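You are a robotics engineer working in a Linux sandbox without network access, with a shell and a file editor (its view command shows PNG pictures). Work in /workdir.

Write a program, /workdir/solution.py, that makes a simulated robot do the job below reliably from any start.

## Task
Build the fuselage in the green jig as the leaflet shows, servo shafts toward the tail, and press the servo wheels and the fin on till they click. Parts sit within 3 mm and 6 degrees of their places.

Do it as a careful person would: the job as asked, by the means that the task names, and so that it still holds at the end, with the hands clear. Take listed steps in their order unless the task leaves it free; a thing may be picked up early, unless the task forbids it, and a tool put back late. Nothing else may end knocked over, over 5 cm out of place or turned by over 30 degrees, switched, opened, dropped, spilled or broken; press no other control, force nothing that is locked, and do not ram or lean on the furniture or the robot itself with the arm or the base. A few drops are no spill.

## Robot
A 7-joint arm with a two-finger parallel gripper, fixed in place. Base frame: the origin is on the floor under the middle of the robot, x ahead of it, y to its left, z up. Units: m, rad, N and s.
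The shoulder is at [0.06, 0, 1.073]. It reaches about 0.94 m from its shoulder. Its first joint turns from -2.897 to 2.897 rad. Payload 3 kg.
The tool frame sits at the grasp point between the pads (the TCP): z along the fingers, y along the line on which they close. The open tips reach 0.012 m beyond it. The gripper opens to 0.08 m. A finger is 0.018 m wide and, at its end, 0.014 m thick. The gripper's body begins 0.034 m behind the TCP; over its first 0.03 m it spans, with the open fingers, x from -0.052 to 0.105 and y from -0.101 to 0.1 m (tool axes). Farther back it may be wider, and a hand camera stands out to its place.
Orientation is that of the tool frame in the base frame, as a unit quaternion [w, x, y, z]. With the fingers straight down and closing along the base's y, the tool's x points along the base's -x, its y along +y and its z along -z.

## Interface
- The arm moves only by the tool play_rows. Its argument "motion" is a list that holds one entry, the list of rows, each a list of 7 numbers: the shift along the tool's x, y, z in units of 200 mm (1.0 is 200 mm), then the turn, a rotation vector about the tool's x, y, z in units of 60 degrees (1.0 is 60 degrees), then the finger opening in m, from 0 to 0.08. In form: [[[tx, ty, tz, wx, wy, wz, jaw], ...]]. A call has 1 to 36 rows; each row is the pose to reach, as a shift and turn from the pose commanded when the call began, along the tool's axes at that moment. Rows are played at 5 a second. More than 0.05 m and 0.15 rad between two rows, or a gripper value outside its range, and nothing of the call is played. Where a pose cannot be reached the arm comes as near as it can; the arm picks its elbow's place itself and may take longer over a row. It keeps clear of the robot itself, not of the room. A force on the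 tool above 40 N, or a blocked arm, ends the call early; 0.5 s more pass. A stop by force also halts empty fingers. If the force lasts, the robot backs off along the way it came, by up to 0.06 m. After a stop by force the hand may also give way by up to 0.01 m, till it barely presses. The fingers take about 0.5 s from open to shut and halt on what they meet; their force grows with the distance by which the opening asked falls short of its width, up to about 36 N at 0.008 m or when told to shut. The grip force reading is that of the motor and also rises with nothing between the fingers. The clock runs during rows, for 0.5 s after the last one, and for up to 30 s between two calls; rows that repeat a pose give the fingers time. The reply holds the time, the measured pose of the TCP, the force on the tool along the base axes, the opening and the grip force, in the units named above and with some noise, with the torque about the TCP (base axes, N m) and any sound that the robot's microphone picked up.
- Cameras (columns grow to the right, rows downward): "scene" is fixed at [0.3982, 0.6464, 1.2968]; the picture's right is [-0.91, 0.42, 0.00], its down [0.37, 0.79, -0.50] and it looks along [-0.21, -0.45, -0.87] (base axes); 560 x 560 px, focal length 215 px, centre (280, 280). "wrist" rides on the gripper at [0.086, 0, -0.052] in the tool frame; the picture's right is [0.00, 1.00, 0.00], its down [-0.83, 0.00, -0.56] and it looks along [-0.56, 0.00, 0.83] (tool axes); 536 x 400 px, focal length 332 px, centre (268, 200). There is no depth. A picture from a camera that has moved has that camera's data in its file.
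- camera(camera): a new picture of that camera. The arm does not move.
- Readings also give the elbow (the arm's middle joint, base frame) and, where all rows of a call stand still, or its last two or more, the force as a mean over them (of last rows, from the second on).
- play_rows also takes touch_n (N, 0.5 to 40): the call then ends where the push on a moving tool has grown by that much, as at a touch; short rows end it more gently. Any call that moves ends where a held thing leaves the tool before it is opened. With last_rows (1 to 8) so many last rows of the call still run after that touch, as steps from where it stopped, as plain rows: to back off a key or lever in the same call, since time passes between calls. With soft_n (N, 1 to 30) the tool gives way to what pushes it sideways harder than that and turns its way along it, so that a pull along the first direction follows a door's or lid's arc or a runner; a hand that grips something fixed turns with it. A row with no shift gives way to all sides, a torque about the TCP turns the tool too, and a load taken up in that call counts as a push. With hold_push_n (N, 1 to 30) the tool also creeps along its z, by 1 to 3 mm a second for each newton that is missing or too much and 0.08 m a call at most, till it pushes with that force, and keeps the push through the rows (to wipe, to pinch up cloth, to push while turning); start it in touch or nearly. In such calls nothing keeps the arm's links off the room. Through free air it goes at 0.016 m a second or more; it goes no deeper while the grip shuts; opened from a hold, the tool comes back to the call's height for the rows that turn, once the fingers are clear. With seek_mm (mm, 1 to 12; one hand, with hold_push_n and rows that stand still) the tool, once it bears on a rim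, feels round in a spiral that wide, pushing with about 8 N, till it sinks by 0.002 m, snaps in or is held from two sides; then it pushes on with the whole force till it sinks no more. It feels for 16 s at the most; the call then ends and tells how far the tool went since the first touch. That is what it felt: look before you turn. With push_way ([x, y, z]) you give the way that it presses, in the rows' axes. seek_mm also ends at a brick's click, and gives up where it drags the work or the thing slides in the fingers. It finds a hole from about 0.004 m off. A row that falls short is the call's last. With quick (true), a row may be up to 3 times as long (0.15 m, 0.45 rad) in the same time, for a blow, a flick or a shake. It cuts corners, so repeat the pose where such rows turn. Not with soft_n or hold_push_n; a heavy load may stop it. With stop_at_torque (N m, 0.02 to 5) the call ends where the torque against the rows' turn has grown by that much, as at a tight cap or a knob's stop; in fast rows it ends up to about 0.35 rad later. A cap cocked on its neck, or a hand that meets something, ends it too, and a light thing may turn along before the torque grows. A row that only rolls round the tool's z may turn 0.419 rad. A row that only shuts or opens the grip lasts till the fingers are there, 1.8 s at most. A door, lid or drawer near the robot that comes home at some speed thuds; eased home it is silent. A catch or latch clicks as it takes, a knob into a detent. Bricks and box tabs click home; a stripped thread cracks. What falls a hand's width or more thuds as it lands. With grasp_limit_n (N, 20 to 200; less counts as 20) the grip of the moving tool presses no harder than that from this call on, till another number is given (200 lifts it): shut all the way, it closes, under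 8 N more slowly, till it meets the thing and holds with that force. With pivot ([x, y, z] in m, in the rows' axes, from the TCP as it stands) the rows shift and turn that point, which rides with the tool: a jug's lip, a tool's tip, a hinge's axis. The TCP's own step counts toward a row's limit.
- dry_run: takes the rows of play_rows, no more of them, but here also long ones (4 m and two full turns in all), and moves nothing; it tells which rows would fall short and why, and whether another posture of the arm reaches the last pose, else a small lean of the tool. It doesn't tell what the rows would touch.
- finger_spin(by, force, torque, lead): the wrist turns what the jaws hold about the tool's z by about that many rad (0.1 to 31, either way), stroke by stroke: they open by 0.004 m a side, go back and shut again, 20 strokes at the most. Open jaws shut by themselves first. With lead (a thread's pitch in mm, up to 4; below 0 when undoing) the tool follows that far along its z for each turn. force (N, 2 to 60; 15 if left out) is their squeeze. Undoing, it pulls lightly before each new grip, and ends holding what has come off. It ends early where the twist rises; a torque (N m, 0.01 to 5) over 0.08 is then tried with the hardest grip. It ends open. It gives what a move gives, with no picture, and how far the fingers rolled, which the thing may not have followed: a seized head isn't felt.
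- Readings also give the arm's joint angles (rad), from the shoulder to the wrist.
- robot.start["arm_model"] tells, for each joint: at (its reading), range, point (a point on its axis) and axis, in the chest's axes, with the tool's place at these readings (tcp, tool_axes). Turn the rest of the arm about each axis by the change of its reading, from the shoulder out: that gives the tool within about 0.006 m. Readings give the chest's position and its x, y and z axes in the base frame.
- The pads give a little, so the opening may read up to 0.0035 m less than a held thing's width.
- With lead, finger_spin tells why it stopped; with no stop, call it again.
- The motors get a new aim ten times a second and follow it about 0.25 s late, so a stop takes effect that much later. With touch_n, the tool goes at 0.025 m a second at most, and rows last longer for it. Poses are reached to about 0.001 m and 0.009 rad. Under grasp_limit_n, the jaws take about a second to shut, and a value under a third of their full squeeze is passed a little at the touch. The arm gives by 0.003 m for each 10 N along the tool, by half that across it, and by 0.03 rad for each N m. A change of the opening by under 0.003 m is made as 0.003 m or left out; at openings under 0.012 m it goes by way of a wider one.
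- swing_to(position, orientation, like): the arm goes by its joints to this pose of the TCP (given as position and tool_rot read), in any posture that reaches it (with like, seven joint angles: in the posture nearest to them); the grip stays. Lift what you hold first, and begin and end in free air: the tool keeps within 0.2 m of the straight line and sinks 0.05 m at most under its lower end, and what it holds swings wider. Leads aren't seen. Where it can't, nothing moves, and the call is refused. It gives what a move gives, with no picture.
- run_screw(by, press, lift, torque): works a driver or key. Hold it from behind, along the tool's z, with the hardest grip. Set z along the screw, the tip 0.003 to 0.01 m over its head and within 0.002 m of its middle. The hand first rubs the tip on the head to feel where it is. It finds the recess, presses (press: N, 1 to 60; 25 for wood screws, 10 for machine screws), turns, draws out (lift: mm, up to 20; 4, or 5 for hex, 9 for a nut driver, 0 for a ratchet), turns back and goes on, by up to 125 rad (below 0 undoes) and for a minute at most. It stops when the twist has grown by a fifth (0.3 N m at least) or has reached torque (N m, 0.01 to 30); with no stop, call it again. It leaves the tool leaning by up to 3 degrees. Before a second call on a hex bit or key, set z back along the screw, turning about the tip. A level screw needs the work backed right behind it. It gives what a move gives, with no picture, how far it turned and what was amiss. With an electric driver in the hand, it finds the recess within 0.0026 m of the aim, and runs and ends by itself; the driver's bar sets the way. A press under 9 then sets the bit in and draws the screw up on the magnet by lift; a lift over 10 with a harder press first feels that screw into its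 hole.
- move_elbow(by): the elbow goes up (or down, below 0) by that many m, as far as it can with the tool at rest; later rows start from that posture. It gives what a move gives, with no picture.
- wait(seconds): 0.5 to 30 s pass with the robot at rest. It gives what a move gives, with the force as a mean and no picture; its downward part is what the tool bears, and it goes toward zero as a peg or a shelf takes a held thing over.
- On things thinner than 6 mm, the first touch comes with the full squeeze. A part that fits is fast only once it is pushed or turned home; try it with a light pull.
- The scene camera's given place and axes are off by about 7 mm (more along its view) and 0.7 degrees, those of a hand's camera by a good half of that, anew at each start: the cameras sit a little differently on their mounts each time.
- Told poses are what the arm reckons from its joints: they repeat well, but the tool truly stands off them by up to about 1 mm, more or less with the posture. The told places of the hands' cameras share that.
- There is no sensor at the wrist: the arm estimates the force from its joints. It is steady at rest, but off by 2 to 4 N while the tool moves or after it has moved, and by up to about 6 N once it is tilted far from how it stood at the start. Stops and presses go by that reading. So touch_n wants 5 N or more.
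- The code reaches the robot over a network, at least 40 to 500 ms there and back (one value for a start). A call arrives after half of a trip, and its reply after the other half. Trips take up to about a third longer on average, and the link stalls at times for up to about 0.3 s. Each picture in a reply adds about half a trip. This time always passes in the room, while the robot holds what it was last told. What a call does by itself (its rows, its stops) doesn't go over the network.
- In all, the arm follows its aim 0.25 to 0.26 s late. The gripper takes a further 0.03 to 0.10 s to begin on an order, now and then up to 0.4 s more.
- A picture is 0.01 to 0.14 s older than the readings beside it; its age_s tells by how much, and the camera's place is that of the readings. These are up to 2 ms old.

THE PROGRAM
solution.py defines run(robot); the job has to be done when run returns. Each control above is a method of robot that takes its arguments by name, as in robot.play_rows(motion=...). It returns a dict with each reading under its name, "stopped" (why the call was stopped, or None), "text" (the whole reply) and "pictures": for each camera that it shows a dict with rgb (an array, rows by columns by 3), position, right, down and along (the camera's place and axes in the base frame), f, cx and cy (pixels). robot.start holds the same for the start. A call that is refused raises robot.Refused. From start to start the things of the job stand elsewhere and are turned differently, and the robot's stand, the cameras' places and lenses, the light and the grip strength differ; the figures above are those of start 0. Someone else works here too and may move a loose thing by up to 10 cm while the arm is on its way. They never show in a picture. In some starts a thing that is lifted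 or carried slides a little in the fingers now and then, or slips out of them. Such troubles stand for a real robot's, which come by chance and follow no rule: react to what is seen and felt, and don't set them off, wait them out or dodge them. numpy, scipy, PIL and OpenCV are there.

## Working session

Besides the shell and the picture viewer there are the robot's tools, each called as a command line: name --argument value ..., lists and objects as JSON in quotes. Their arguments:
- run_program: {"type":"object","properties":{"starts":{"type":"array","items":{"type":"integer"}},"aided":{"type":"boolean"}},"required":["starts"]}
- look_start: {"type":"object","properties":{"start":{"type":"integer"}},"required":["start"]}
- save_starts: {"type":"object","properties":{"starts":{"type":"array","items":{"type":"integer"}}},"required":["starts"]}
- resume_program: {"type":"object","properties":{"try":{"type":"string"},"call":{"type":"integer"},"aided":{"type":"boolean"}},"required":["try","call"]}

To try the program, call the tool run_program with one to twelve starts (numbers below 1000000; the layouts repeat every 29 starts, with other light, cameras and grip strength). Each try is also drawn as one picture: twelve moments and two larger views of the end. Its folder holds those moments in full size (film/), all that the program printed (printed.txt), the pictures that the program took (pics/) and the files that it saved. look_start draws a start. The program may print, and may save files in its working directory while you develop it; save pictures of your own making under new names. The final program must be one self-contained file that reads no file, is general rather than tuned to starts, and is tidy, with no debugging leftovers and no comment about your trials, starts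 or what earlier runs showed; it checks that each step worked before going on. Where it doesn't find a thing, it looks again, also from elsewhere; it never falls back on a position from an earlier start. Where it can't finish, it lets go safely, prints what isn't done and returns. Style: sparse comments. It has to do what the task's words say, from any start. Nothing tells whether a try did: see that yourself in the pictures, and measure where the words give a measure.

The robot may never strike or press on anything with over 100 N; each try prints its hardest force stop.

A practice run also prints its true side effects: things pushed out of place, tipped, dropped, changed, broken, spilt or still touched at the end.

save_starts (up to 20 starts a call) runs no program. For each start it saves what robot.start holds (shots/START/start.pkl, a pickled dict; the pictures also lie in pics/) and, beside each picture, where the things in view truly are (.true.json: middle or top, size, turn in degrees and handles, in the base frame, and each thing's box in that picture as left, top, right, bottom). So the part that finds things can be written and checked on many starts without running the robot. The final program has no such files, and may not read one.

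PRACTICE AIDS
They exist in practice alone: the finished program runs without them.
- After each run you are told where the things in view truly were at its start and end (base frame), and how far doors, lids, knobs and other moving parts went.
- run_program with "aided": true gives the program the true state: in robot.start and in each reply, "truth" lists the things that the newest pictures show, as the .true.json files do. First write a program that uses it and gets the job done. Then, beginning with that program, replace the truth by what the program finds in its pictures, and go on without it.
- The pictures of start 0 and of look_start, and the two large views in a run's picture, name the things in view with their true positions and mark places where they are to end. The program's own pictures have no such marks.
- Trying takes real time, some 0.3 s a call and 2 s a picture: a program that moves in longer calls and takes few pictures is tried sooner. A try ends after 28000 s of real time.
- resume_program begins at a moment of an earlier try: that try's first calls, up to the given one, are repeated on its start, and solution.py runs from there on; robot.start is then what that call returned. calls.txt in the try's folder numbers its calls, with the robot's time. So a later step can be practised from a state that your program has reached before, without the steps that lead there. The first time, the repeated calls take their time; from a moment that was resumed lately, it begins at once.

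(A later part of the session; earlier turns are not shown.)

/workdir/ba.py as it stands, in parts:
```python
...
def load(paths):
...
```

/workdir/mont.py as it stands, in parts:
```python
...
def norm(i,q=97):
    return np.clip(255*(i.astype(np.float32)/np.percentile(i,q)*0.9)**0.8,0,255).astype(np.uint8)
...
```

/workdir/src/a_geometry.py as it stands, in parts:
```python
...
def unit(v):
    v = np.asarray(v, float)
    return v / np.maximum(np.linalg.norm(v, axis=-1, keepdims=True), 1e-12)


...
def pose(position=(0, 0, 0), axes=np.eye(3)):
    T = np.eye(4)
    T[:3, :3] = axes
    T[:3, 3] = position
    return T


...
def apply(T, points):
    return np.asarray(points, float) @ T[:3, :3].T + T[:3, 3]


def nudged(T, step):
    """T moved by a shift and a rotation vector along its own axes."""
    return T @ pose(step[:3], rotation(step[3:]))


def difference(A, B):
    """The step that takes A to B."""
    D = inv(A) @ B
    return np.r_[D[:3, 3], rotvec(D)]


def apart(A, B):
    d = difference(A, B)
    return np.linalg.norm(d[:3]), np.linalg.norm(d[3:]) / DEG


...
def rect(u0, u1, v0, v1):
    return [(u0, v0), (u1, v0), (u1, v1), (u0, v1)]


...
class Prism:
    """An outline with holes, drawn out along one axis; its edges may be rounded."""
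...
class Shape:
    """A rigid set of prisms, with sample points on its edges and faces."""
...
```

View /workdir/tmp/a.png

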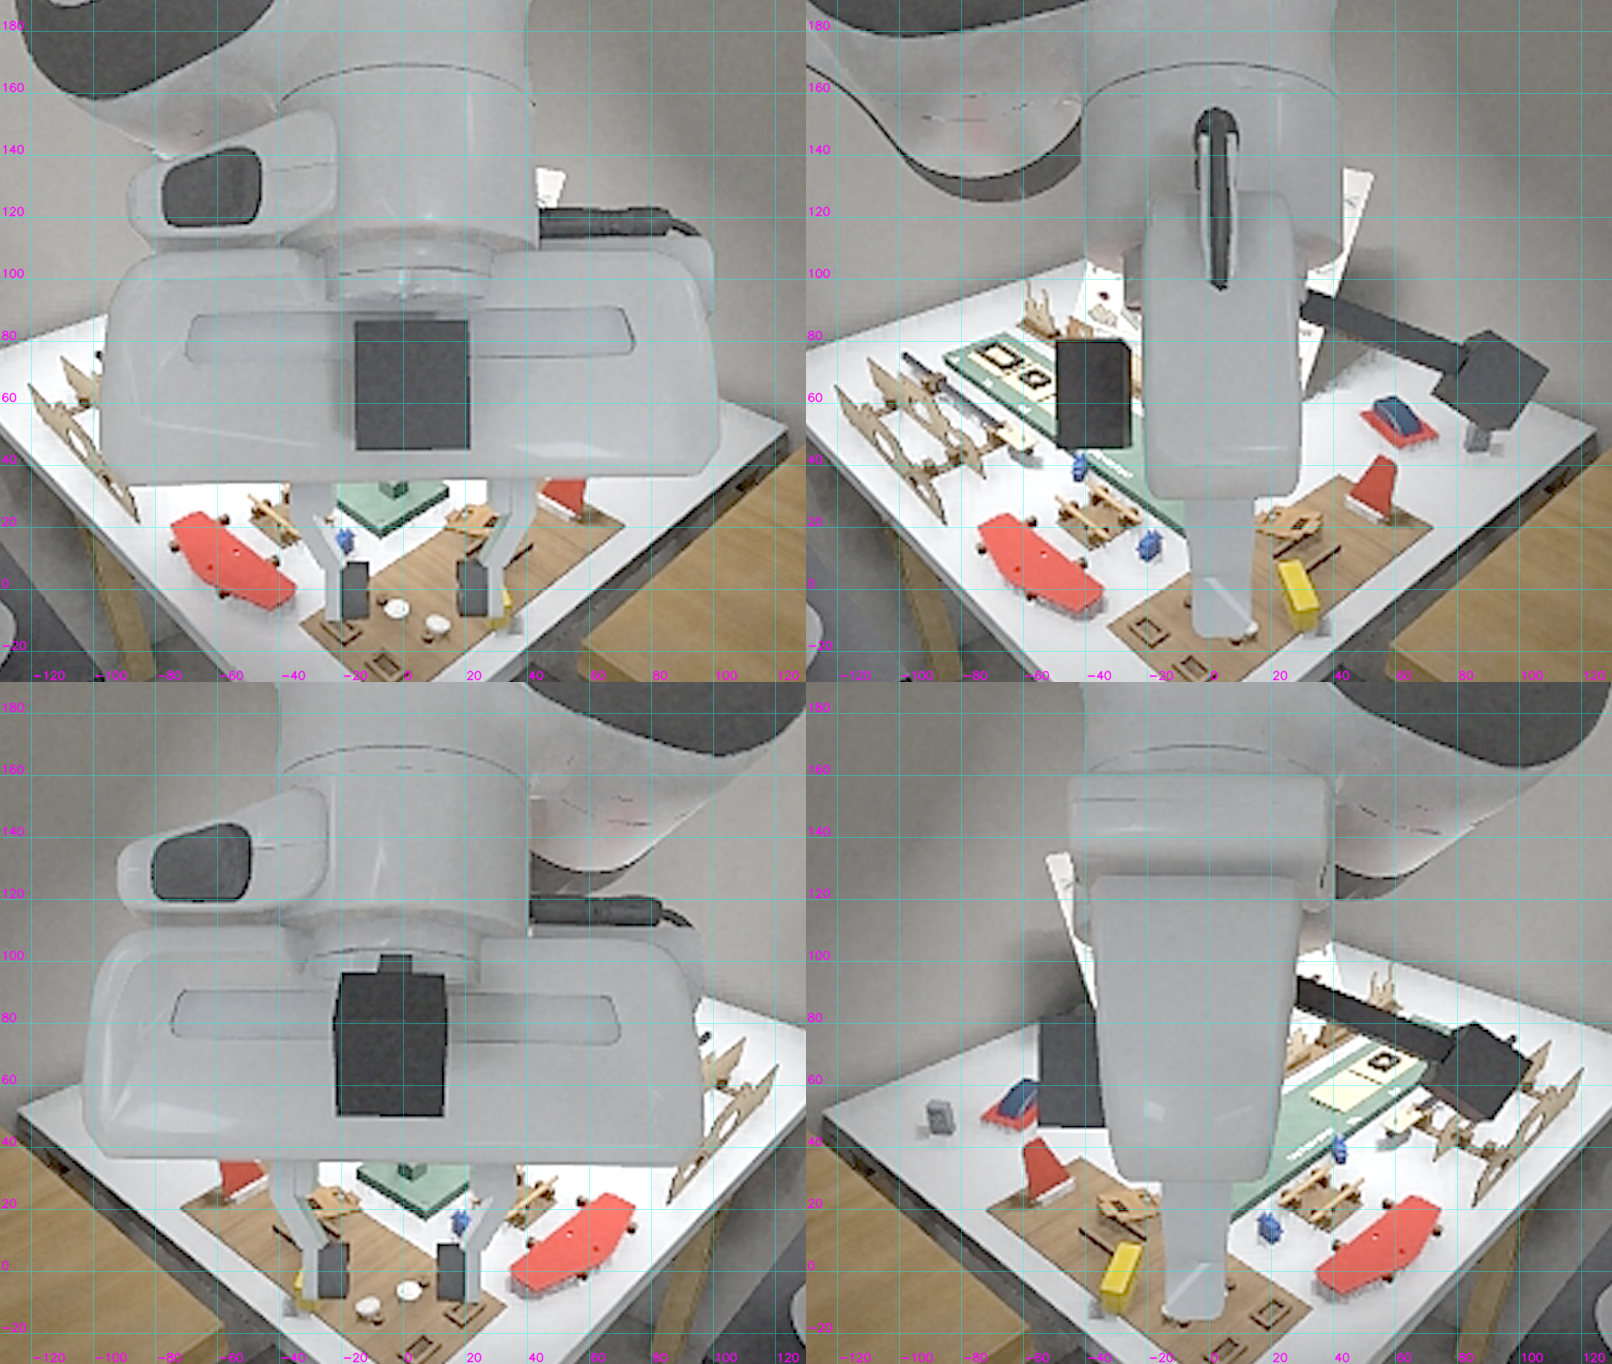

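View /workdir/tmp/b.png

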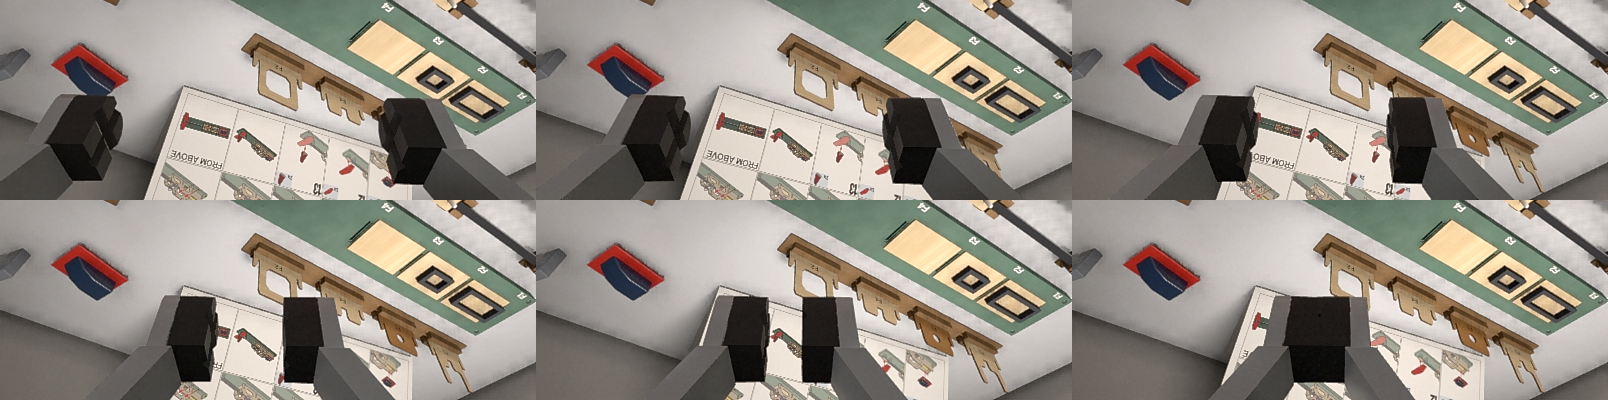

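```bash
cd /workdir
cat > src/e_arm.py <<'E'


# ---------------------------------------------------------------- the arm

class Trouble(Exception):
    """A step did not work; the caller looks again and retries."""


class Kinematics:
    """The arm's joints, for choosing poses that it reaches with ease."""

    def __init__(self, start):
        model = start['arm_model']
        chest = pose(np.array(start['chest position']) * 1000, np.array(start['chest axes']).T)
        self.rest = np.array(model['at'])
        self.limits = np.array(model['range']).T
        self.point = apply(chest, np.array(model['point']) * 1000)
        self.axis = unit(np.array(model['axis']) @ chest[:3, :3].T)
        self.tool = chest @ pose(np.array(model['tcp']) * 1000, np.array(model['tool_axes']).T)

    def forward(self, q):
        """Tool poses and Jacobians (m, rad) for rows of joint angles."""
        R, p = np.tile(np.eye(3), (len(q), 1, 1)), np.zeros((len(q), 3))
        axes, points = [], []
        for axis, point, angle in zip(self.axis, self.point, (q - self.rest).T):
            axes.append(R @ axis)
            points.append(R @ point + p)
            R = R @ Rotation.from_rotvec(angle[:, None] * axis).as_matrix()
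            p = points[-1] - R @ point
        T = np.tile(np.eye(4), (len(q), 1, 1))
        T[:, :3, :3], T[:, :3, 3] = R @ self.tool[:3, :3], R @ self.tool[:3, 3] + p
        axes, levers = np.stack(axes, 1), T[:, None, :3, 3] - np.stack(points, 1)
        return T, np.concatenate([np.cross(axes, levers / 1000), axes], 2).transpose(0, 2, 1)

    def solve(self, goals):
        """Elbow-up joint angles for each pose, and how strained they are (inf: out of reach)."""
        goals = np.array(goals)
        wrist = goals[:, :3, 3] - 200 * goals[:, :3, 2] - self.point[0]
        q = np.tile([0, 0.3, 0, 1.9, 0, 0.9, 0], (len(goals), 1))
        q[:, 0] = np.arctan2(wrist[:, 1], wrist[:, 0])
        middle = self.limits[:, 6].mean()
        roll = q[:, 0] - np.arctan2(-goals[:, 0, 1], goals[:, 1, 1])
        q[:, 6] = (roll - middle + math.pi) % (2 * math.pi) - math.pi + middle
        for step in range(24):
            T, J = self.forward(q)
            twist = Rotation.from_matrix(goals[:, :3, :3] @ T[:, :3, :3].transpose(0, 2, 1)).as_rotvec()
            error = np.c_[(goals[:, :3, 3] - T[:, :3, 3]) / 1000, twist]
            inverse = J.transpose(0, 2, 1) @ np.linalg.inv(J @ J.transpose(0, 2, 1) + 3e-4 * np.eye(6))
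            ease = -q * np.array([0, 0, 0.5, 0, 0.15, 0, 0]) * (step < 18)
            change = ease + (inverse @ (error[..., None] - J @ ease[..., None]))[..., 0]
            q += change / np.maximum(1, np.abs(change).max(1, keepdims=True) / 0.5)
            q[:, 3] = np.maximum(q[:, 3], 0.55)
        room = np.minimum(q - self.limits[0], self.limits[1] - q).min(1)
        strain = (4 * np.maximum(0.3 - room, 0) + 2 * np.maximum(1.0 - q[:, 3], 0)
                  + 2 * np.maximum(0.3 - q[:, 5], 0) + 0.5 * np.maximum(np.abs(q[:, 4]) - 0.7, 0))
        reached = (np.abs(error[:, :3]).max(1) < 0.001) & (np.abs(twist).max(1) < 0.004) & (room > 0.05)
        return q, np.where(reached, strain, np.inf)


class Arm:
    """The robot's controls, in mm and with poses in the base frame."""

    def __init__(self, robot):
        self.robot = robot
        self.kinematics = Kinematics(robot.start)
        self.read(robot.start)
        self.jaw = self.width

    def read(self, reply):
        w, x, y, z = reply['tool_rot']
        self.pose = pose(np.array(reply['position']) * 1000, Rotation.from_quat([x, y, z, w]).as_matrix())
        self.joints = np.array(reply['joint angles'])
        self.force = np.array(reply['wrist_force'])
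        self.width = reply['width'] * 1000
        self.stopped = reply['stopped']
        self.text = reply['text']

    def rows(self, poses):
        steps = [difference(self.pose, T) for T in poses]
        return [[*map(float, s[:3] / 200), *map(float, s[3:] / (60 * DEG)), self.jaw / 1000] for s in steps]

    def play(self, poses, **options):
        self.read(self.robot.play_rows(motion=[self.rows(poses)], **options))

    def reaches(self, poses):
        picks = np.unique(np.linspace(0, len(poses) - 1, 30).round().astype(int))
        try:
            return 'would fall short' not in self.robot.dry_run(motion=[self.rows([poses[i] for i in picks])])['text']
        except self.robot.Refused:
            return False

    def follow(self, path, pace=40, **options):
        """Moves through the poses, with up to pace mm a row. Tells whether nothing stopped it."""
        path = list(path)
        while path:
            rows, here = [], self.pose
            while path and len(rows) < 34 and apart(self.pose, here)[1] < 140:
                step = difference(here, path[0])
                n = math.ceil(max(np.linalg.norm(step[:3]) / pace, np.linalg.norm(step[3:]) / min(0.13, pace / 200), 1e-6))
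                here = nudged(here, step / n)
                rows.append(here)
                if n == 1:
                    path.pop(0)
            self.play(rows + rows[-1:] * (not options), **options)
            if self.stopped:
                return False
        return True

    def set_jaw(self, mm, **options):
        self.jaw = float(np.clip(mm, 0, 80))
        self.play([self.pose] * 3, **options)

    def rest(self, seconds=0.5):
        self.read(self.robot.wait(seconds=seconds))

    def swing(self, goal, joints):
        x, y, z, w = map(float, Rotation.from_matrix(goal[:3, :3]).as_quat())
        self.read(self.robot.swing_to(position=list(map(float, goal[:3, 3] / 1000)), orientation=[w, x, y, z],
                                      like=list(map(float, joints))))

    def picture(self, camera='wrist'):
        return self.robot.camera(camera=camera)['pictures'][camera]


def camera_pose(picture):
    axes = np.array([picture['right'], picture['down'], picture['along']]).T
    return pose(np.array(picture['position']) * 1000, Rotation.from_matrix(axes).as_matrix())


# ---------------------------------------------------------------- the hand

DOWN = pose(axes=np.diag([-1.0, 1.0, -1.0]))
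TIP = 12.0


def finger(sign):
    pad = rect(0, 14, -9, 10.5)
    shank = [(9, -9), (14, -9), (26, -25), (26, -37), (13, -37), (13, -20)]
    return Shape([Prism('hand', 'x', -9.5, 9.5, np.multiply(pad, (sign, 1))),
                  Prism('hand', 'x', -10.5, 10.5, np.multiply(shank, (sign, 1)))], 8)


FINGERS = {sign: finger(sign) for sign in (-1, 1)}


def hand_boxes(jaw):
    """The hand as rows of (x0, x1, y0, y1, z of the front face) in the tool frame."""
    h = jaw / 2
    fingers = [(-9, 9, h, h + 14, TIP), (-10, 10, h + 6, h + 20, -9), (-10.5, 10.5, h + 10, h + 26, -17)]
    return np.array(fingers + [(a, b, -d, -c, z) for a, b, c, d, z in fingers] + [
        (-24, 24, -102, 102, -35), (-33, 33, -103, 103, -70), (-53, 0, -19, 19, -43),
        (72, 100, -17, 17, -44), (0, 111, -17, 17, -57), (-50, 50, -100, 100, -105), (-95, 95, -95, 95, -135)])


def gap_to_hand(points, boxes):
    """Least distance of points, given in the tool frame, from the hand and all that is behind it."""
    if not len(points):
        return np.inf
    x, y, z = (points[:, k, None] for k in range(3))
    dx = np.maximum(boxes[:, 0] - x, x - boxes[:, 1])
    dy = np.maximum(boxes[:, 2] - y, y - boxes[:, 3])
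    return np.maximum(np.maximum(dx, dy), np.maximum(z - boxes[:, 4], -280 - z)).min()


def hand_corners(boxes):
    return np.array([(x, y, b[4]) for b in boxes for x in b[:2] for y in b[2:4]])
E
cat > tmp/t.py <<'E'
import pickle,time
for f in ('a_geometry','b_models','c_edges','e_arm'): exec(open(f'/workdir/src/{f}.py').read())
s=pickle.load(open('shots/23/start.pkl','rb')); K=Kinematics(s)
L=pickle.load(open('runs/006_start23/log.pkl','rb'))
G=[];Q=[]
for o,c in L:
    w,x,y,z=o['tool_rot']; G.append(pose(np.array(o['position'])*1000,Rotation.from_quat([x,y,z,w]).as_matrix())); Q.append(o['joint angles'])
T,_=K.forward(np.array(Q)); print(max(apart(a,b) for a,b in zip(T,G)))
t=time.time(); q,st=K.solve(G); print(time.time()-t)
np.set_printoptions(precision=2,suppress=True,linewidth=150)
for i in list(range(0,56,4))+[28,29,32,41,44]: print(i,np.array(Q[i]),q[i],round(st[i],2))
E
python3 tmp/t.py
```

```text
(np.float64(1.218322126180989), np.float64(0.13988138304598807))
0.010168790817260742
0 [0.29 0.04 0.37 2.11 0.2  1.28 0.58] [0.65 0.03 0.   2.11 0.21 1.28 0.57] 0.0
4 [-0.06  0.51 -0.1   1.91 -0.04  1.31 -0.13] [-0.14  0.51 -0.01  1.91 -0.08  1.31 -0.1 ] 0.0
8 [0.34 0.7  0.17 1.61 0.16 1.38 0.42] [0.44 0.69 0.04 1.61 0.24 1.39 0.37] 0.0
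12 [ 0.09  0.06 -0.14  2.69  0.03  0.33 -0.07] [-0.05  0.06  0.    2.7   0.01  0.33 -0.06] 0.0
16 [ 0.21  0.19  0.2   2.44 -0.06  0.51 -0.93] [ 0.42  0.19  0.    2.44  0.02  0.51 -0.99] 0.0
20 [ 0.65  0.14 -0.34  2.52  0.08  0.49  1.64] [ 0.3   0.13 -0.    2.52 -0.02  0.49  1.72] 0.0
24 [ 1.02  0.32 -0.56  2.44 -0.12  0.1   0.64] [ 0.58  0.28 -0.18  2.41 -0.64  0.16  1.03] 0.29
28 [ 1.25 -0.36 -0.78  3.01 -1.25  0.4   1.65] [ 0.4  -0.31  0.22  3.09 -0.65  0.15  1.25] inf
32 [ 0.55 -0.65 -1.15  3.03 -0.95  0.82  0.34] [-0.31 -0.38  0.01  3.1  -0.06  0.54 -0.25] inf
36 [ 1.16 -0.52 -2.05  2.58 -1.04  0.36  0.02] [-0.71  0.18  0.1   2.65  0.5   0.18 -1.1 ] 0.23
40 [ 1.46 -1.01 -1.89  2.08 -1.23  0.87  0.24] [-0.52  0.38  0.04  2.18  0.17  0.42 -0.63] 0.0
44 [ 2.48 -1.45 -2.06  0.57 -1.1   1.46 -0.16] [-0.36  1.24 -0.    0.65 -0.01  1.28 -0.37] 0.7
48 [ 2.13 -0.22 -2.72  2.55 -1.18  0.42  2.07] [-0.49  0.2  -0.09  2.57 -1.06  0.33  1.99] 1.05
52 [ 1.24 -0.11 -1.2   2.92 -1.02  0.13  1.04] [ 0.06 -0.07  0.09  2.98 -0.56  0.05  0.71] 1.49
28 [ 1.25 -0.36 -0.78  3.01 -1.25  0.4   1.65] [ 0.4  -0.31  0.22  3.09 -0.65  0.15  1.25] inf
29 [ 1.25 -0.36 -0.78  3.01 -1.25  0.4   1.66] [ 0.4  -0.31  0.22  3.09 -0.65  0.15  1.25] inf
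32 [ 0.55 -0.65 -1.15  3.03 -0.95  0.82  0.34] [-0.31 -0.38  0.01  3.1  -0.06  0.54 -0.25] inf
41 [ 2.65 -1.44 -2.14  0.49 -1.02  1.67 -0.07] [-0.24  1.26 -0.01  0.6  -0.04  1.51 -0.23] 0.8
44 [ 2.48 -1.45 -2.06  0.57 -1.1   1.46 -0.16] [-0.36  1.24 -0.    0.65 -0.01  1.28 -0.37] 0.7
```

```bash
cd /workdir; ls; wc -l src/*; cat src/a_geometry.py
```

```text
__pycache__
ba.py
lib0.py
meas.py
mont.py
pfit.py
pics
runs
shots
solution.py
src
start0
tmp
  224 src/a_geometry.py
   99 src/b_models.py
  154 src/c_edges.py
  166 src/e_arm.py
  643 total
"""Builds the model fuselage in its jig.

Lengths are in mm. Poses are 4x4 matrices, mostly in the jig's frame: x from the
nose slot to the tail, y toward the rack of formers, z up from the table.
"""
import itertools
import math

import cv2
import numpy as np
from scipy.spatial import cKDTree
from scipy.spatial.transform import Rotation

EX, EY, EZ = np.eye(3)
DEG = math.pi / 180


# ---------------------------------------------------------------- poses

def unit(v):
    v = np.asarray(v, float)
    return v / np.maximum(np.linalg.norm(v, axis=-1, keepdims=True), 1e-12)


def rotation(vector):
    return cv2.Rodrigues(np.asarray(vector, float))[0]


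def rotvec(matrix):
    return Rotation.from_matrix(matrix[:3, :3]).as_rotvec()


def pose(position=(0, 0, 0), axes=np.eye(3)):
    T = np.eye(4)
    T[:3, :3] = axes
    T[:3, 3] = position
    return T


def shift(x=0.0, y=0.0, z=0.0):
    return pose((x, y, z))


def turn(axis, degrees):
    return pose(axes=rotation(np.asarray(axis) * degrees * DEG))


def inv(T):
    return pose(-T[:3, :3].T @ T[:3, 3], T[:3, :3].T)


def apply(T, points):
    return np.asarray(points, float) @ T[:3, :3].T + T[:3, 3]


def nudged(T, step):
    """T moved by a shift and a rotation vector along its own axes."""
    return T @ pose(step[:3], rotation(step[3:]))


def difference(A, B):
    """The step that takes A to B."""
    D = inv(A) @ B
    return np.r_[D[:3, 3], rotvec(D)]


def apart(A, B):
    d = difference(A, B)
    return np.linalg.norm(d[:3]), np.linalg.norm(d[3:]) / DEG


def heading(T):
    return math.atan2(T[1, 0], T[0, 0]) / DEG


def stiffness(mm, degrees):
    """Information matrix of a pose that is known this well."""
    sigma = np.r_[np.broadcast_to(mm, 3), np.broadcast_to(degrees, 3) * DEG]
    return np.diag(1 / sigma ** 2)


# ---------------------------------------------------------------- solids

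PRISM_AXES = {'x': np.array([EY, EZ, EX]).T, 'y': np.array([EX, EZ, EY]).T, 'z': np.eye(3)}


def rect(u0, u1, v0, v1):
    return [(u0, v0), (u1, v0), (u1, v1), (u0, v1)]


def octagon(u0, u1, v0, v1, cut):
    return [(u0 + cut, v0), (u1 - cut, v0), (u1, v0 + cut), (u1, v1 - cut),
            (u1 - cut, v1), (u0 + cut, v1), (u0, v1 - cut), (u0, v0 + cut)]


def circle(u, v, radius, n=20):
    a = np.arange(n) * 2 * math.pi / n
    return np.c_[u + radius * np.cos(a), v + radius * np.sin(a)]


def mirrored(half):
    return list(half) + [(-u, v) for u, v in reversed(half)]


class Prism:
    """An outline with holes, drawn out along one axis; its edges may be rounded."""

    def __init__(self, paint, axis, lo, hi, outline, holes=(), radius=0.0):
        self.paint, self.lo, self.hi, self.radius = paint, lo, hi, radius
        self.axes = PRISM_AXES[axis]
        rings = []
        for k, ring in enumerate([outline, *holes]):
            ring = np.array(ring, float)
            after = np.roll(ring, -1, 0)
            area = (ring[:, 0] * after[:, 1] - ring[:, 1] * after[:, 0]).sum()
            rings.append(ring if (area > 0) == (k == 0) else ring[::-1])
        self.a = np.vstack(rings)
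        self.b = np.vstack([np.roll(r, -1, 0) for r in rings])
        self.normal = unit(self.b - self.a) @ np.array([[0, -1], [1, 0]])
        before = np.vstack([np.roll(r, 1, 0) for r in rings])
        self.normal_before = unit(self.a - before) @ np.array([[0, -1], [1, 0]])
        self.low = np.r_[self.a.min(0), lo]
        self.high = np.r_[self.a.max(0), hi]
        self.corners = np.array(list(itertools.product(*zip(self.low, self.high)))) @ self.axes.T

    def lift(self, uv, w):
        return np.c_[uv, np.broadcast_to(w, len(uv))] @ self.axes.T

    def edges(self):
        """Per edge: both ends and the normals of the two faces that meet there."""
        a0, a1 = self.lift(self.a, self.lo), self.lift(self.a, self.hi)
        b0, b1 = self.lift(self.b, self.lo), self.lift(self.b, self.hi)
        side, cap = self.lift(self.normal, 0), self.lift(0 * self.a, 1)
        return np.stack([np.vstack([a0, a1, a0]), np.vstack([b0, b1, a1]), np.vstack([side] * 3),
                         np.vstack([-cap, cap, self.lift(self.normal_before, 0)])], 1)

    def covers(self, uv):
        a, b = self.a[None], self.b[None]
        u, v = uv[:, None, 0], uv[:, None, 1]
        spans = (a[..., 1] > v) != (b[..., 1] > v)
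        slope = (b[..., 0] - a[..., 0]) / (b[..., 1] - a[..., 1] + 1e-12)
        return (spans & (u < a[..., 0] + (v - a[..., 1]) * slope)).sum(1) % 2 == 1

    def contains(self, points):
        p = points @ self.axes
        inside = ((p > self.low) & (p < self.high)).all(1)
        inside[inside] = self.covers(p[inside, :2])
        return inside

    def surface(self, gap):
        """Points and normals all over the faces."""
        def spaced(lo, hi):
            n = max(1, round((hi - lo) / gap))
            return lo + (np.arange(n) + 0.5) / n * (hi - lo)

        grid = np.array(list(itertools.product(*map(spaced, self.low[:2], self.high[:2]))))
        grid = grid[self.covers(grid)]
        points = [self.lift(grid, self.lo), self.lift(grid, self.hi)]
        normals = [self.lift(0 * grid, -1), self.lift(0 * grid, 1)]
        for a, b, n in zip(self.a, self.b, self.normal):
            length = np.linalg.norm(b - a)
            s, w = (m.ravel() for m in np.meshgrid(spaced(0, length), spaced(self.lo, self.hi)))
            points.append(self.lift(a + s[:, None] * (b - a) / length, w))
            normals.append(self.lift(np.tile(n, (len(s), 1)), 0))
        return np.vstack(points), np.vstack(normals)

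    def hides(self, points, eye, slack):
        """Which points lie more than slack behind the solid, seen from the eye."""
        p, e = points @ self.axes, eye @ self.axes
        ray = e - p
        first = (slack + self.radius) / np.linalg.norm(ray, axis=1)
        hidden = np.zeros(len(p), bool)
        if not self.lo <= e[2] <= self.hi:
            t = (np.clip(e[2], self.lo, self.hi) - p[:, 2]) / (ray[:, 2] + 1e-12)
            hidden = (t > first) & (t < 1)
            hidden[hidden] = self.covers(p[hidden, :2] + t[hidden, None] * ray[hidden, :2])
        front = ((e[:2] - self.a) * self.normal).sum(1) > 0
        a, n, along = self.a[front], self.normal[front], (self.b - self.a)[front]
        t = ((a * n).sum(1) - p[:, :2] @ n.T) / (ray[:, :2] @ n.T + 1e-12)
        w = p[:, 2:] + t * ray[:, 2:]
        s = (p[:, :2] @ along.T + t * (ray[:, :2] @ along.T) - (a * along).sum(1)) / (along ** 2).sum(1)
        crossing = (t > first[:, None]) & (t < 1) & (w > self.lo) & (w < self.hi) & (s >= 0) & (s <= 1)
        return hidden | crossing.any(1)


def box(paint, x0, x1, y0, y1, z0, z1, radius=0.0):
    return Prism(paint, 'z', z0, z1, rect(x0, x1, y0, y1), radius=radius)


def post(paint, x, y, radius, z0, z1, n=20):
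    return Prism(paint, 'z', z0, z1, circle(x, y, radius, n))


class Shape:
    """A rigid set of prisms, with sample points on its edges and faces."""

    def __init__(self, prisms, gap=2.0):
        self.prisms = prisms
        owner = np.concatenate([[k] * 3 * len(p.a) for k, p in enumerate(prisms)])
        edges = np.vstack([p.edges() for p in prisms])
        length = np.linalg.norm(edges[:, 1] - edges[:, 0], axis=1)
        count = np.maximum(1, np.round(length / gap)).astype(int)
        self.edge = np.repeat(np.arange(len(edges)), count)
        self.part_way = np.concatenate([(np.arange(n) + 0.5) / n for n in count])
        a, b, self.n1, self.n2 = edges[self.edge].transpose(1, 0, 2)
        self.points = a + self.part_way[:, None] * (b - a)
        self.tangent = unit(b - a)
        self.length = length[self.edge]
        self.share = (length / count / gap)[self.edge]
        self.radius = np.array([p.radius for p in prisms])[owner[self.edge]]
        self.paint = np.array([p.paint for p in prisms])[owner[self.edge]]
        self.bend = (self.n1 * self.n2).sum(1)
        self.corners = edges[:, 0]
        self.low, self.high = self.corners.min(0), self.corners.max(0)
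        self.middle = (self.low + self.high) / 2
        faces = [p.surface(gap * 1.25) for p in prisms]
        skin, normal = (np.vstack(column) for column in zip(*faces))
        paint = np.concatenate([[p.paint] * len(f[0]) for p, f in zip(prisms, faces)])
        bare = ~self.contains(skin + 0.1 * normal)
        self.skin, self.skin_normal, self.skin_paint = skin[bare], normal[bare], paint[bare]
        self.cloud = np.vstack([self.skin, self.points[self.bend < 0.9]])

    def contains(self, points):
        return np.any([p.contains(points) for p in self.prisms], 0)
```

```bash
cd /workdir; cat src/b_models.py src/c_edges.py
```

```text
# ---------------------------------------------------------------- the kit

SLOTS = (0, 90, 180, 270)
DOWEL_HOLES = (-28, 28)


def jig():
    slots = [rect(x - 2.9, x + 2.9, -20, 20) for x in SLOTS]
    return [Prism('green', 'z', 0, 16, rect(-30, 500, -52, 52), slots),
            *[box('floor', x + 4, x + 86, -28.5, 28.5, 16, 19) for x in SLOTS[:3]],
            Prism('black', 'z', 19, 28, rect(7, 83, -18, 18), [rect(13.2, 76.8, -11.8, 11.8)]),
            Prism('black', 'z', 19, 28, rect(115, 155, -15, 15), [rect(121.2, 148.8, -8.8, 8.8)]),
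            Prism('green', 'x', 402, 418, mirrored([(20, 16), (20, 47), (7.4, 47), (5.4, 44), (5.4, 38)])),
            box('green', 453, 477, -12, 12, 16, 38, 0.8)]


def racks():
    def block(*size):
        return box('rack', *size, 0.8)

    def cradle(x0, x1, y, wide, gap, top, floor):
        outline = mirrored([(wide, 4), (wide, top), (gap, top), (gap, floor)])
        return Prism('rack', 'x', x0, x1, np.add(outline, (y, 0)))

    solids = [block(-65, 370, 87, 123, 0, 4), block(380, 440, -135, -65, 0, 4), block(535, 665, -185, 150, 0, 4)]
    for x in (-15, 97, 209, 321):
        solids += [block(x - 38, x + 38, 95, 103.1, 4, 14), block(x - 38, x + 38, 106.9, 115, 4, 14)]
    for x in (35, 205):
        solids += [block(x - 8, x + 8, -215, -78, 0, 4), cradle(x - 8, x + 8, -98, 14, 6, 26, 20)]
        solids += [cradle(x - 8, x + 8, y, 13, 2, 20, 6) for y in (-198, -153)]
    solids += [cradle(x, x + 8, y, 11, 3.4, 20, 16) for x in (380, 432) for y in (-120, -80)]
    solids += [block(x - 4, x + 4, -220, -150, 0, 12) for x in (365, 455)]
    solids += [block(x - 3, x + 3, -10, 50, 4, 14) for x in (582, 618)]
    for x in (570, 632):
        solids += [Prism('rack', 'z', 4, 12, rect(x - 17, x + 17, -173.5, -150.5),
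                         [rect(x - 12.2, x + 12.2, -168.7, -155.3)]),
                   post('rack', x, -112, 6, 4, 12, 16), post('rack', x, -112, 1.6, 12, 16, 8)]
    return solids


def former(height, paint='wood', cut=(), holes=()):
    half = [(18, 0), (18, 12), (39, 12), (39, 37), (34.5, 37), (32.8, 33), (32.8, 24), (29.2, 24),
            (29.2, height - 5), (26.7, height), *cut]
    return [Prism(paint, 'x', -1.5, 1.5, mirrored(half), holes)]


def side():
    bottom = [(x + u, v) for x in (-135, -45, 45, 135)
              for u, v in ((-3.3, 0), (-1.8, 4), (-1.8, 12), (1.8, 12), (1.8, 4), (3.3, 0))]
    top = [(146, 0), (146, 36), (130, 50), (102.3, 50), (100.3, 47), (100.3, 43), (79.7, 43), (79.7, 47),
           (77.7, 50), (62, 50), (50, 66), (-41, 66), (-51, 45), (-146, 45), (-146, 0)]
    holes = [octagon(-28, 28, 14, 40, 8), octagon(62, 118, 12, 32, 7), *[circle(x, 56, 3.5, 10) for x in DOWEL_HOLES]]
    return [Prism('wood', 'y', -1.5, 1.5, bottom + top, holes)]


def boom():
    return [box('black', -163, 163, -5, 5, -5, 5, 0.5), box('floor', 109, 161, -12, 12, 5, 8),
            *[box('ply', x, x + 5, -9.5, 9.5, -8, 9) for x in (-67, -58)],
            *[post('white', x, 0, 2.5, 8, 20.5, 14) for x in (120, 150)]]


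def servo_plate():
    outline = mirrored([(10, -36.5), (10, -28.7), (26, -28.7), (26, 28.7), (10, 28.7), (10, 36.5)])
    return [Prism('ply', 'z', -1.5, 1.5, outline, [rect(-11.9, 11.9, y - 6.4, y + 6.4) for y in (-17, 17)])]


def servo():
    return [box('blue', -11.4, 11.4, -5.9, 5.9, -16, 8, 0.7), box('blue', -16, -11.4, -5.9, 5.9, 0, 2, 0.3),
            box('blue', 11.4, 16, -5.9, 5.9, 0, 2, 0.3), post('blue', 5.5, 0, 5.6, 8, 12, 16),
            post('white', 5.5, 0, 2.3, 12, 15.5, 14)]


def wheel():
    return [post('white', 0, 0, 10.4, -1.75, 1.75, 28), post('white', 0, 0, 4.2, -7.75, -1.75, 14)]


def dowel():
    return [Prism('dowel', 'y', -46, 46, circle(0, 0, 3, 14)),
            Prism('dowel', 'y', -50, -46, circle(0, 0, 2.4, 14), radius=0.6),
            Prism('dowel', 'y', 46, 50, circle(0, 0, 2.4, 14), radius=0.6)]


def hatch():
    canopy = [(-35, 3), (35, 3), (35, 23), (3, 23), (-16, 16.5), (-35, 4.5)]
    return [box('red', -42.5, 42.5, -32.5, 32.5, 0, 3, 0.4), Prism('navy', 'y', -17, 17, canopy, radius=1.5),
            box('floor', -38, 38, -28, 28, -5, 0)]


def tailplane():
    half = [(-29, 12), (-8, 86), (20, 86), (29, 80)]
    outline = half + [(x, -y) for x, y in reversed(half)]
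    return [Prism('red', 'z', -2, 2, outline, [circle(x, 0, 2.9, 14) for x in (-15, 15)])]


def fin():
    return [Prism('white', 'z', 0, 11, octagon(-24, 24, -7, 7, 3)),
            Prism('red', 'y', -2, 2, [(-23.2, 11), (29.5, 11), (31.5, 76.5), (25.8, 82), (8.2, 82)])]


# ---------------------------------------------------------------- pictures

class View:
    """A picture, the pose of its camera, and the bodies of the hand that show in it."""

    def __init__(self, picture, camera, hand=()):
        self.rgb = np.asarray(picture['rgb'])
        self.f = picture['f']
        self.centre = np.array([picture['cx'], picture['cy']]) - 0.5
        self.size = np.array(self.rgb.shape[1::-1])
        self.camera = camera
        self.hand = list(hand)
        self.smooth = cv2.GaussianBlur(self.rgb.astype(np.float32), (0, 0), 0.6)

    def project(self, points):
        c = (points - self.camera[:3, 3]) @ self.camera[:3, :3]
        return c[..., :2] / np.maximum(c[..., 2:], 1e-3) * self.f + self.centre

    def rays(self, pixels):
        flat = (np.asarray(pixels, float) - self.centre) / self.f
        return np.concatenate([flat, np.ones_like(flat[..., :1])], -1) @ self.camera[:3, :3].T

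    def at_height(self, pixels, z):
        rays, eye = self.rays(pixels), self.camera[:3, 3]
        return eye + rays * (z - eye[2]) / np.minimum(rays[..., 2:], -1e-3)

    def inside(self, pixels, border=3):
        return ((pixels > border) & (pixels < self.size - 1 - border)).all(-1)

    def visible(self, points, bodies, slack=0.4):
        """Which points are in the picture and not behind one of the (shape, pose) bodies."""
        pixels = self.project(points)
        shown = self.inside(pixels)
        for shape, T in [(s, self.camera @ T) for s, T in self.hand] + list(bodies):
            back = inv(T)
            eye, local = apply(back, self.camera[:3, 3]), apply(back, points)
            for prism in shape.prisms:
                outline = self.project(apply(T, prism.corners))
                near = shown & ((pixels >= outline.min(0)) & (pixels <= outline.max(0))).all(1)
                if near.any():
                    shown[near] = ~prism.hides(local[near], eye, slack)
        return shown


def sample(image, pixels):
    flat = pixels.reshape(len(pixels), -1, 2).astype(np.float32)
    values = cv2.remap(image, flat, None, cv2.INTER_LINEAR, borderMode=cv2.BORDER_REPLICATE)
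    return values.reshape(pixels.shape[:-1] + image.shape[2:])


def contours(shape, eye, creases=True):
    """The edge samples that face an eye: indices, points, and whether they are on the rim."""
    sight = unit(eye - shape.points)
    d1, d2 = (shape.n1 * sight).sum(1), (shape.n2 * sight).sum(1)
    rim = (d1 > 0) != (d2 > 0)
    crease = (d1 > 0.08) & (d2 > 0.08) & (shape.bend < 0.87) & creases
    index = np.flatnonzero(rim | crease)
    rim, radius = rim[index], shape.radius[index, None]
    both = (shape.n1 + shape.n2)[index] / (1 + shape.bend[index, None])
    out = unit(np.cross(shape.tangent[index], sight[index]))
    out *= np.where((out * both).sum(1) < 0, -1, 1)[:, None]
    points = shape.points[index] + radius * (np.where(rim[:, None], out, unit(both)) - both)
    return index, points, out, rim


class Trace:
    """Where a body's edges should be in a view, and the steps in colour found near them."""

    def __init__(self, view, shape, T, others=(), most=700):
        self.view = view
        index, points, out, rim = contours(shape, apply(inv(T), view.camera[:3, 3]))
        placed = apply(T, points)
        pixels = view.project(placed)
        along = view.project(placed + shape.tangent[index] @ T[:3, :3].T * 0.1) - pixels
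        keep = view.inside(pixels) & (np.linalg.norm(along, axis=1) * 10 * shape.length[index] > 1.5)
        self.stride = 1 + int(keep.sum() // (2 * most))
        keep &= np.arange(len(keep)) % self.stride == 0
        keep[keep] = view.visible(placed[keep], [(shape, T), *others])
        self.index, self.points, self.rim = index[keep], points[keep], rim[keep]
        self.pixels, self.along = pixels[keep], unit(along[keep])
        self.normal = self.along @ np.array([[0, -1], [1, 0]])
        outward = view.project(placed[keep] + out[keep] @ T[:3, :3].T * 0.1) - self.pixels
        self.normal *= np.where((self.normal * outward).sum(1) < 0, -1, 1)[:, None]
        self.paint = shape.paint[self.index]
        self.weight = np.minimum(shape.share[self.index], 1) * np.where(self.rim, 1, 0.5)

    def __len__(self):
        return len(self.index)

    def search(self, reach, peaks=4):
        """Finds the clearest steps in colour across each edge sample."""
        offsets = np.arange(-reach - 1.5, reach + 1.6, 0.5)
        line = self.pixels[:, None] + offsets[:, None] * self.normal[:, None]
        left, mid, right = (sample(self.view.smooth, line + s * self.along[:, None]) for s in (-1.3, 0, 1.3))
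        colour = (left + mid + right) / 3
        slope = np.linalg.norm(colour[:, 2:] - colour[:, :-2], axis=2)
        sideways = np.linalg.norm(left - right, axis=2)[:, 2:-2] / 2.6
        a, b, c = slope[:, :-2], slope[:, 1:-1], slope[:, 2:]
        contrast = b / (colour[:, 2:-2].mean(2) + 25)
        strength = contrast ** 2 / (contrast ** 2 + 0.09 ** 2) * b ** 2 / (b ** 2 + 6 * sideways ** 2 + 4)
        strength *= (b > a) & (b >= c) & self.view.inside(line[:, 2:-2], 1)
        place = offsets[2:-2] + 0.25 * (a - c) / np.minimum(a + c - 2 * b, -1e-6)
        best = np.argsort(-strength * (1 + contrast) / (1 + (offsets[2:-2] / reach) ** 2), axis=1)[:, :peaks]
        self.found = np.clip(np.take_along_axis(place, best, 1), -reach - 1, reach + 1)
        self.strength = np.take_along_axis(strength, best, 1)

    def match(self, T, spread):
        """Per sample: the distance to the likeliest step, and how much it counts."""
        moved = ((self.view.project(apply(T, self.points)) - self.pixels) * self.normal).sum(1)
        gaps = self.found - moved[:, None]
        likely = self.strength * np.exp(-0.5 * (gaps / spread) ** 2)
        total = likely.sum(1)
        self.fit = likely.max(1)
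        return (likely * gaps).sum(1) / (total + 1e-9), self.weight * total / (total + 0.25)

    def jacobian(self, T):
        """Pixels across each edge for a step of the body along its own axes."""
        to_camera = inv(self.view.camera) @ T
        c = apply(to_camera, self.points)
        depth = c[:, 2:]
        gain = np.c_[self.normal, -(self.normal * c[:, :2] / depth).sum(1)] * self.view.f / depth
        gain = gain @ to_camera[:3, :3]
        return np.c_[gain, np.cross(self.points, gain)]


class Fit:
    """A body's pose, refined till its edges lie on those in the views."""

    def __init__(self, shape, guess, views, others=(), prior=None, reaches=(8, 4, 2.5), start=None):
        prior = stiffness(10, 10) if prior is None else prior
        self.pose = T = guess if start is None else start
        self.score, self.samples, self.information = 0.0, 0.0, np.zeros((6, 6))
        for reach in reaches:
            self.traces = [t for t in (Trace(v, shape, T, others) for v in views) if len(t) > 3]
            if not self.traces:
                return
            for trace in self.traces:
                trace.search(reach)
            for spread in np.geomspace(reach / 2, max(reach / 5, 0.6), 6):
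                H, g = np.zeros((6, 6)), np.zeros(6)
                for trace in self.traces:
                    gap, weight = trace.match(T, spread)
                    J = trace.jacobian(T)
                    weighted = J.T * weight / (0.5 + spread) ** 2
                    H += weighted @ J
                    g += weighted @ gap
                T = nudged(T, np.linalg.solve(H + prior, 1.3 * g + prior @ difference(T, guess)))
        for trace in self.traces:
            trace.match(T, 0.9)
        self.pose, self.information = T, H
        self.samples = sum(t.weight.sum() for t in self.traces)
        self.score = sum(t.weight @ t.fit for t in self.traces) / self.samples
```

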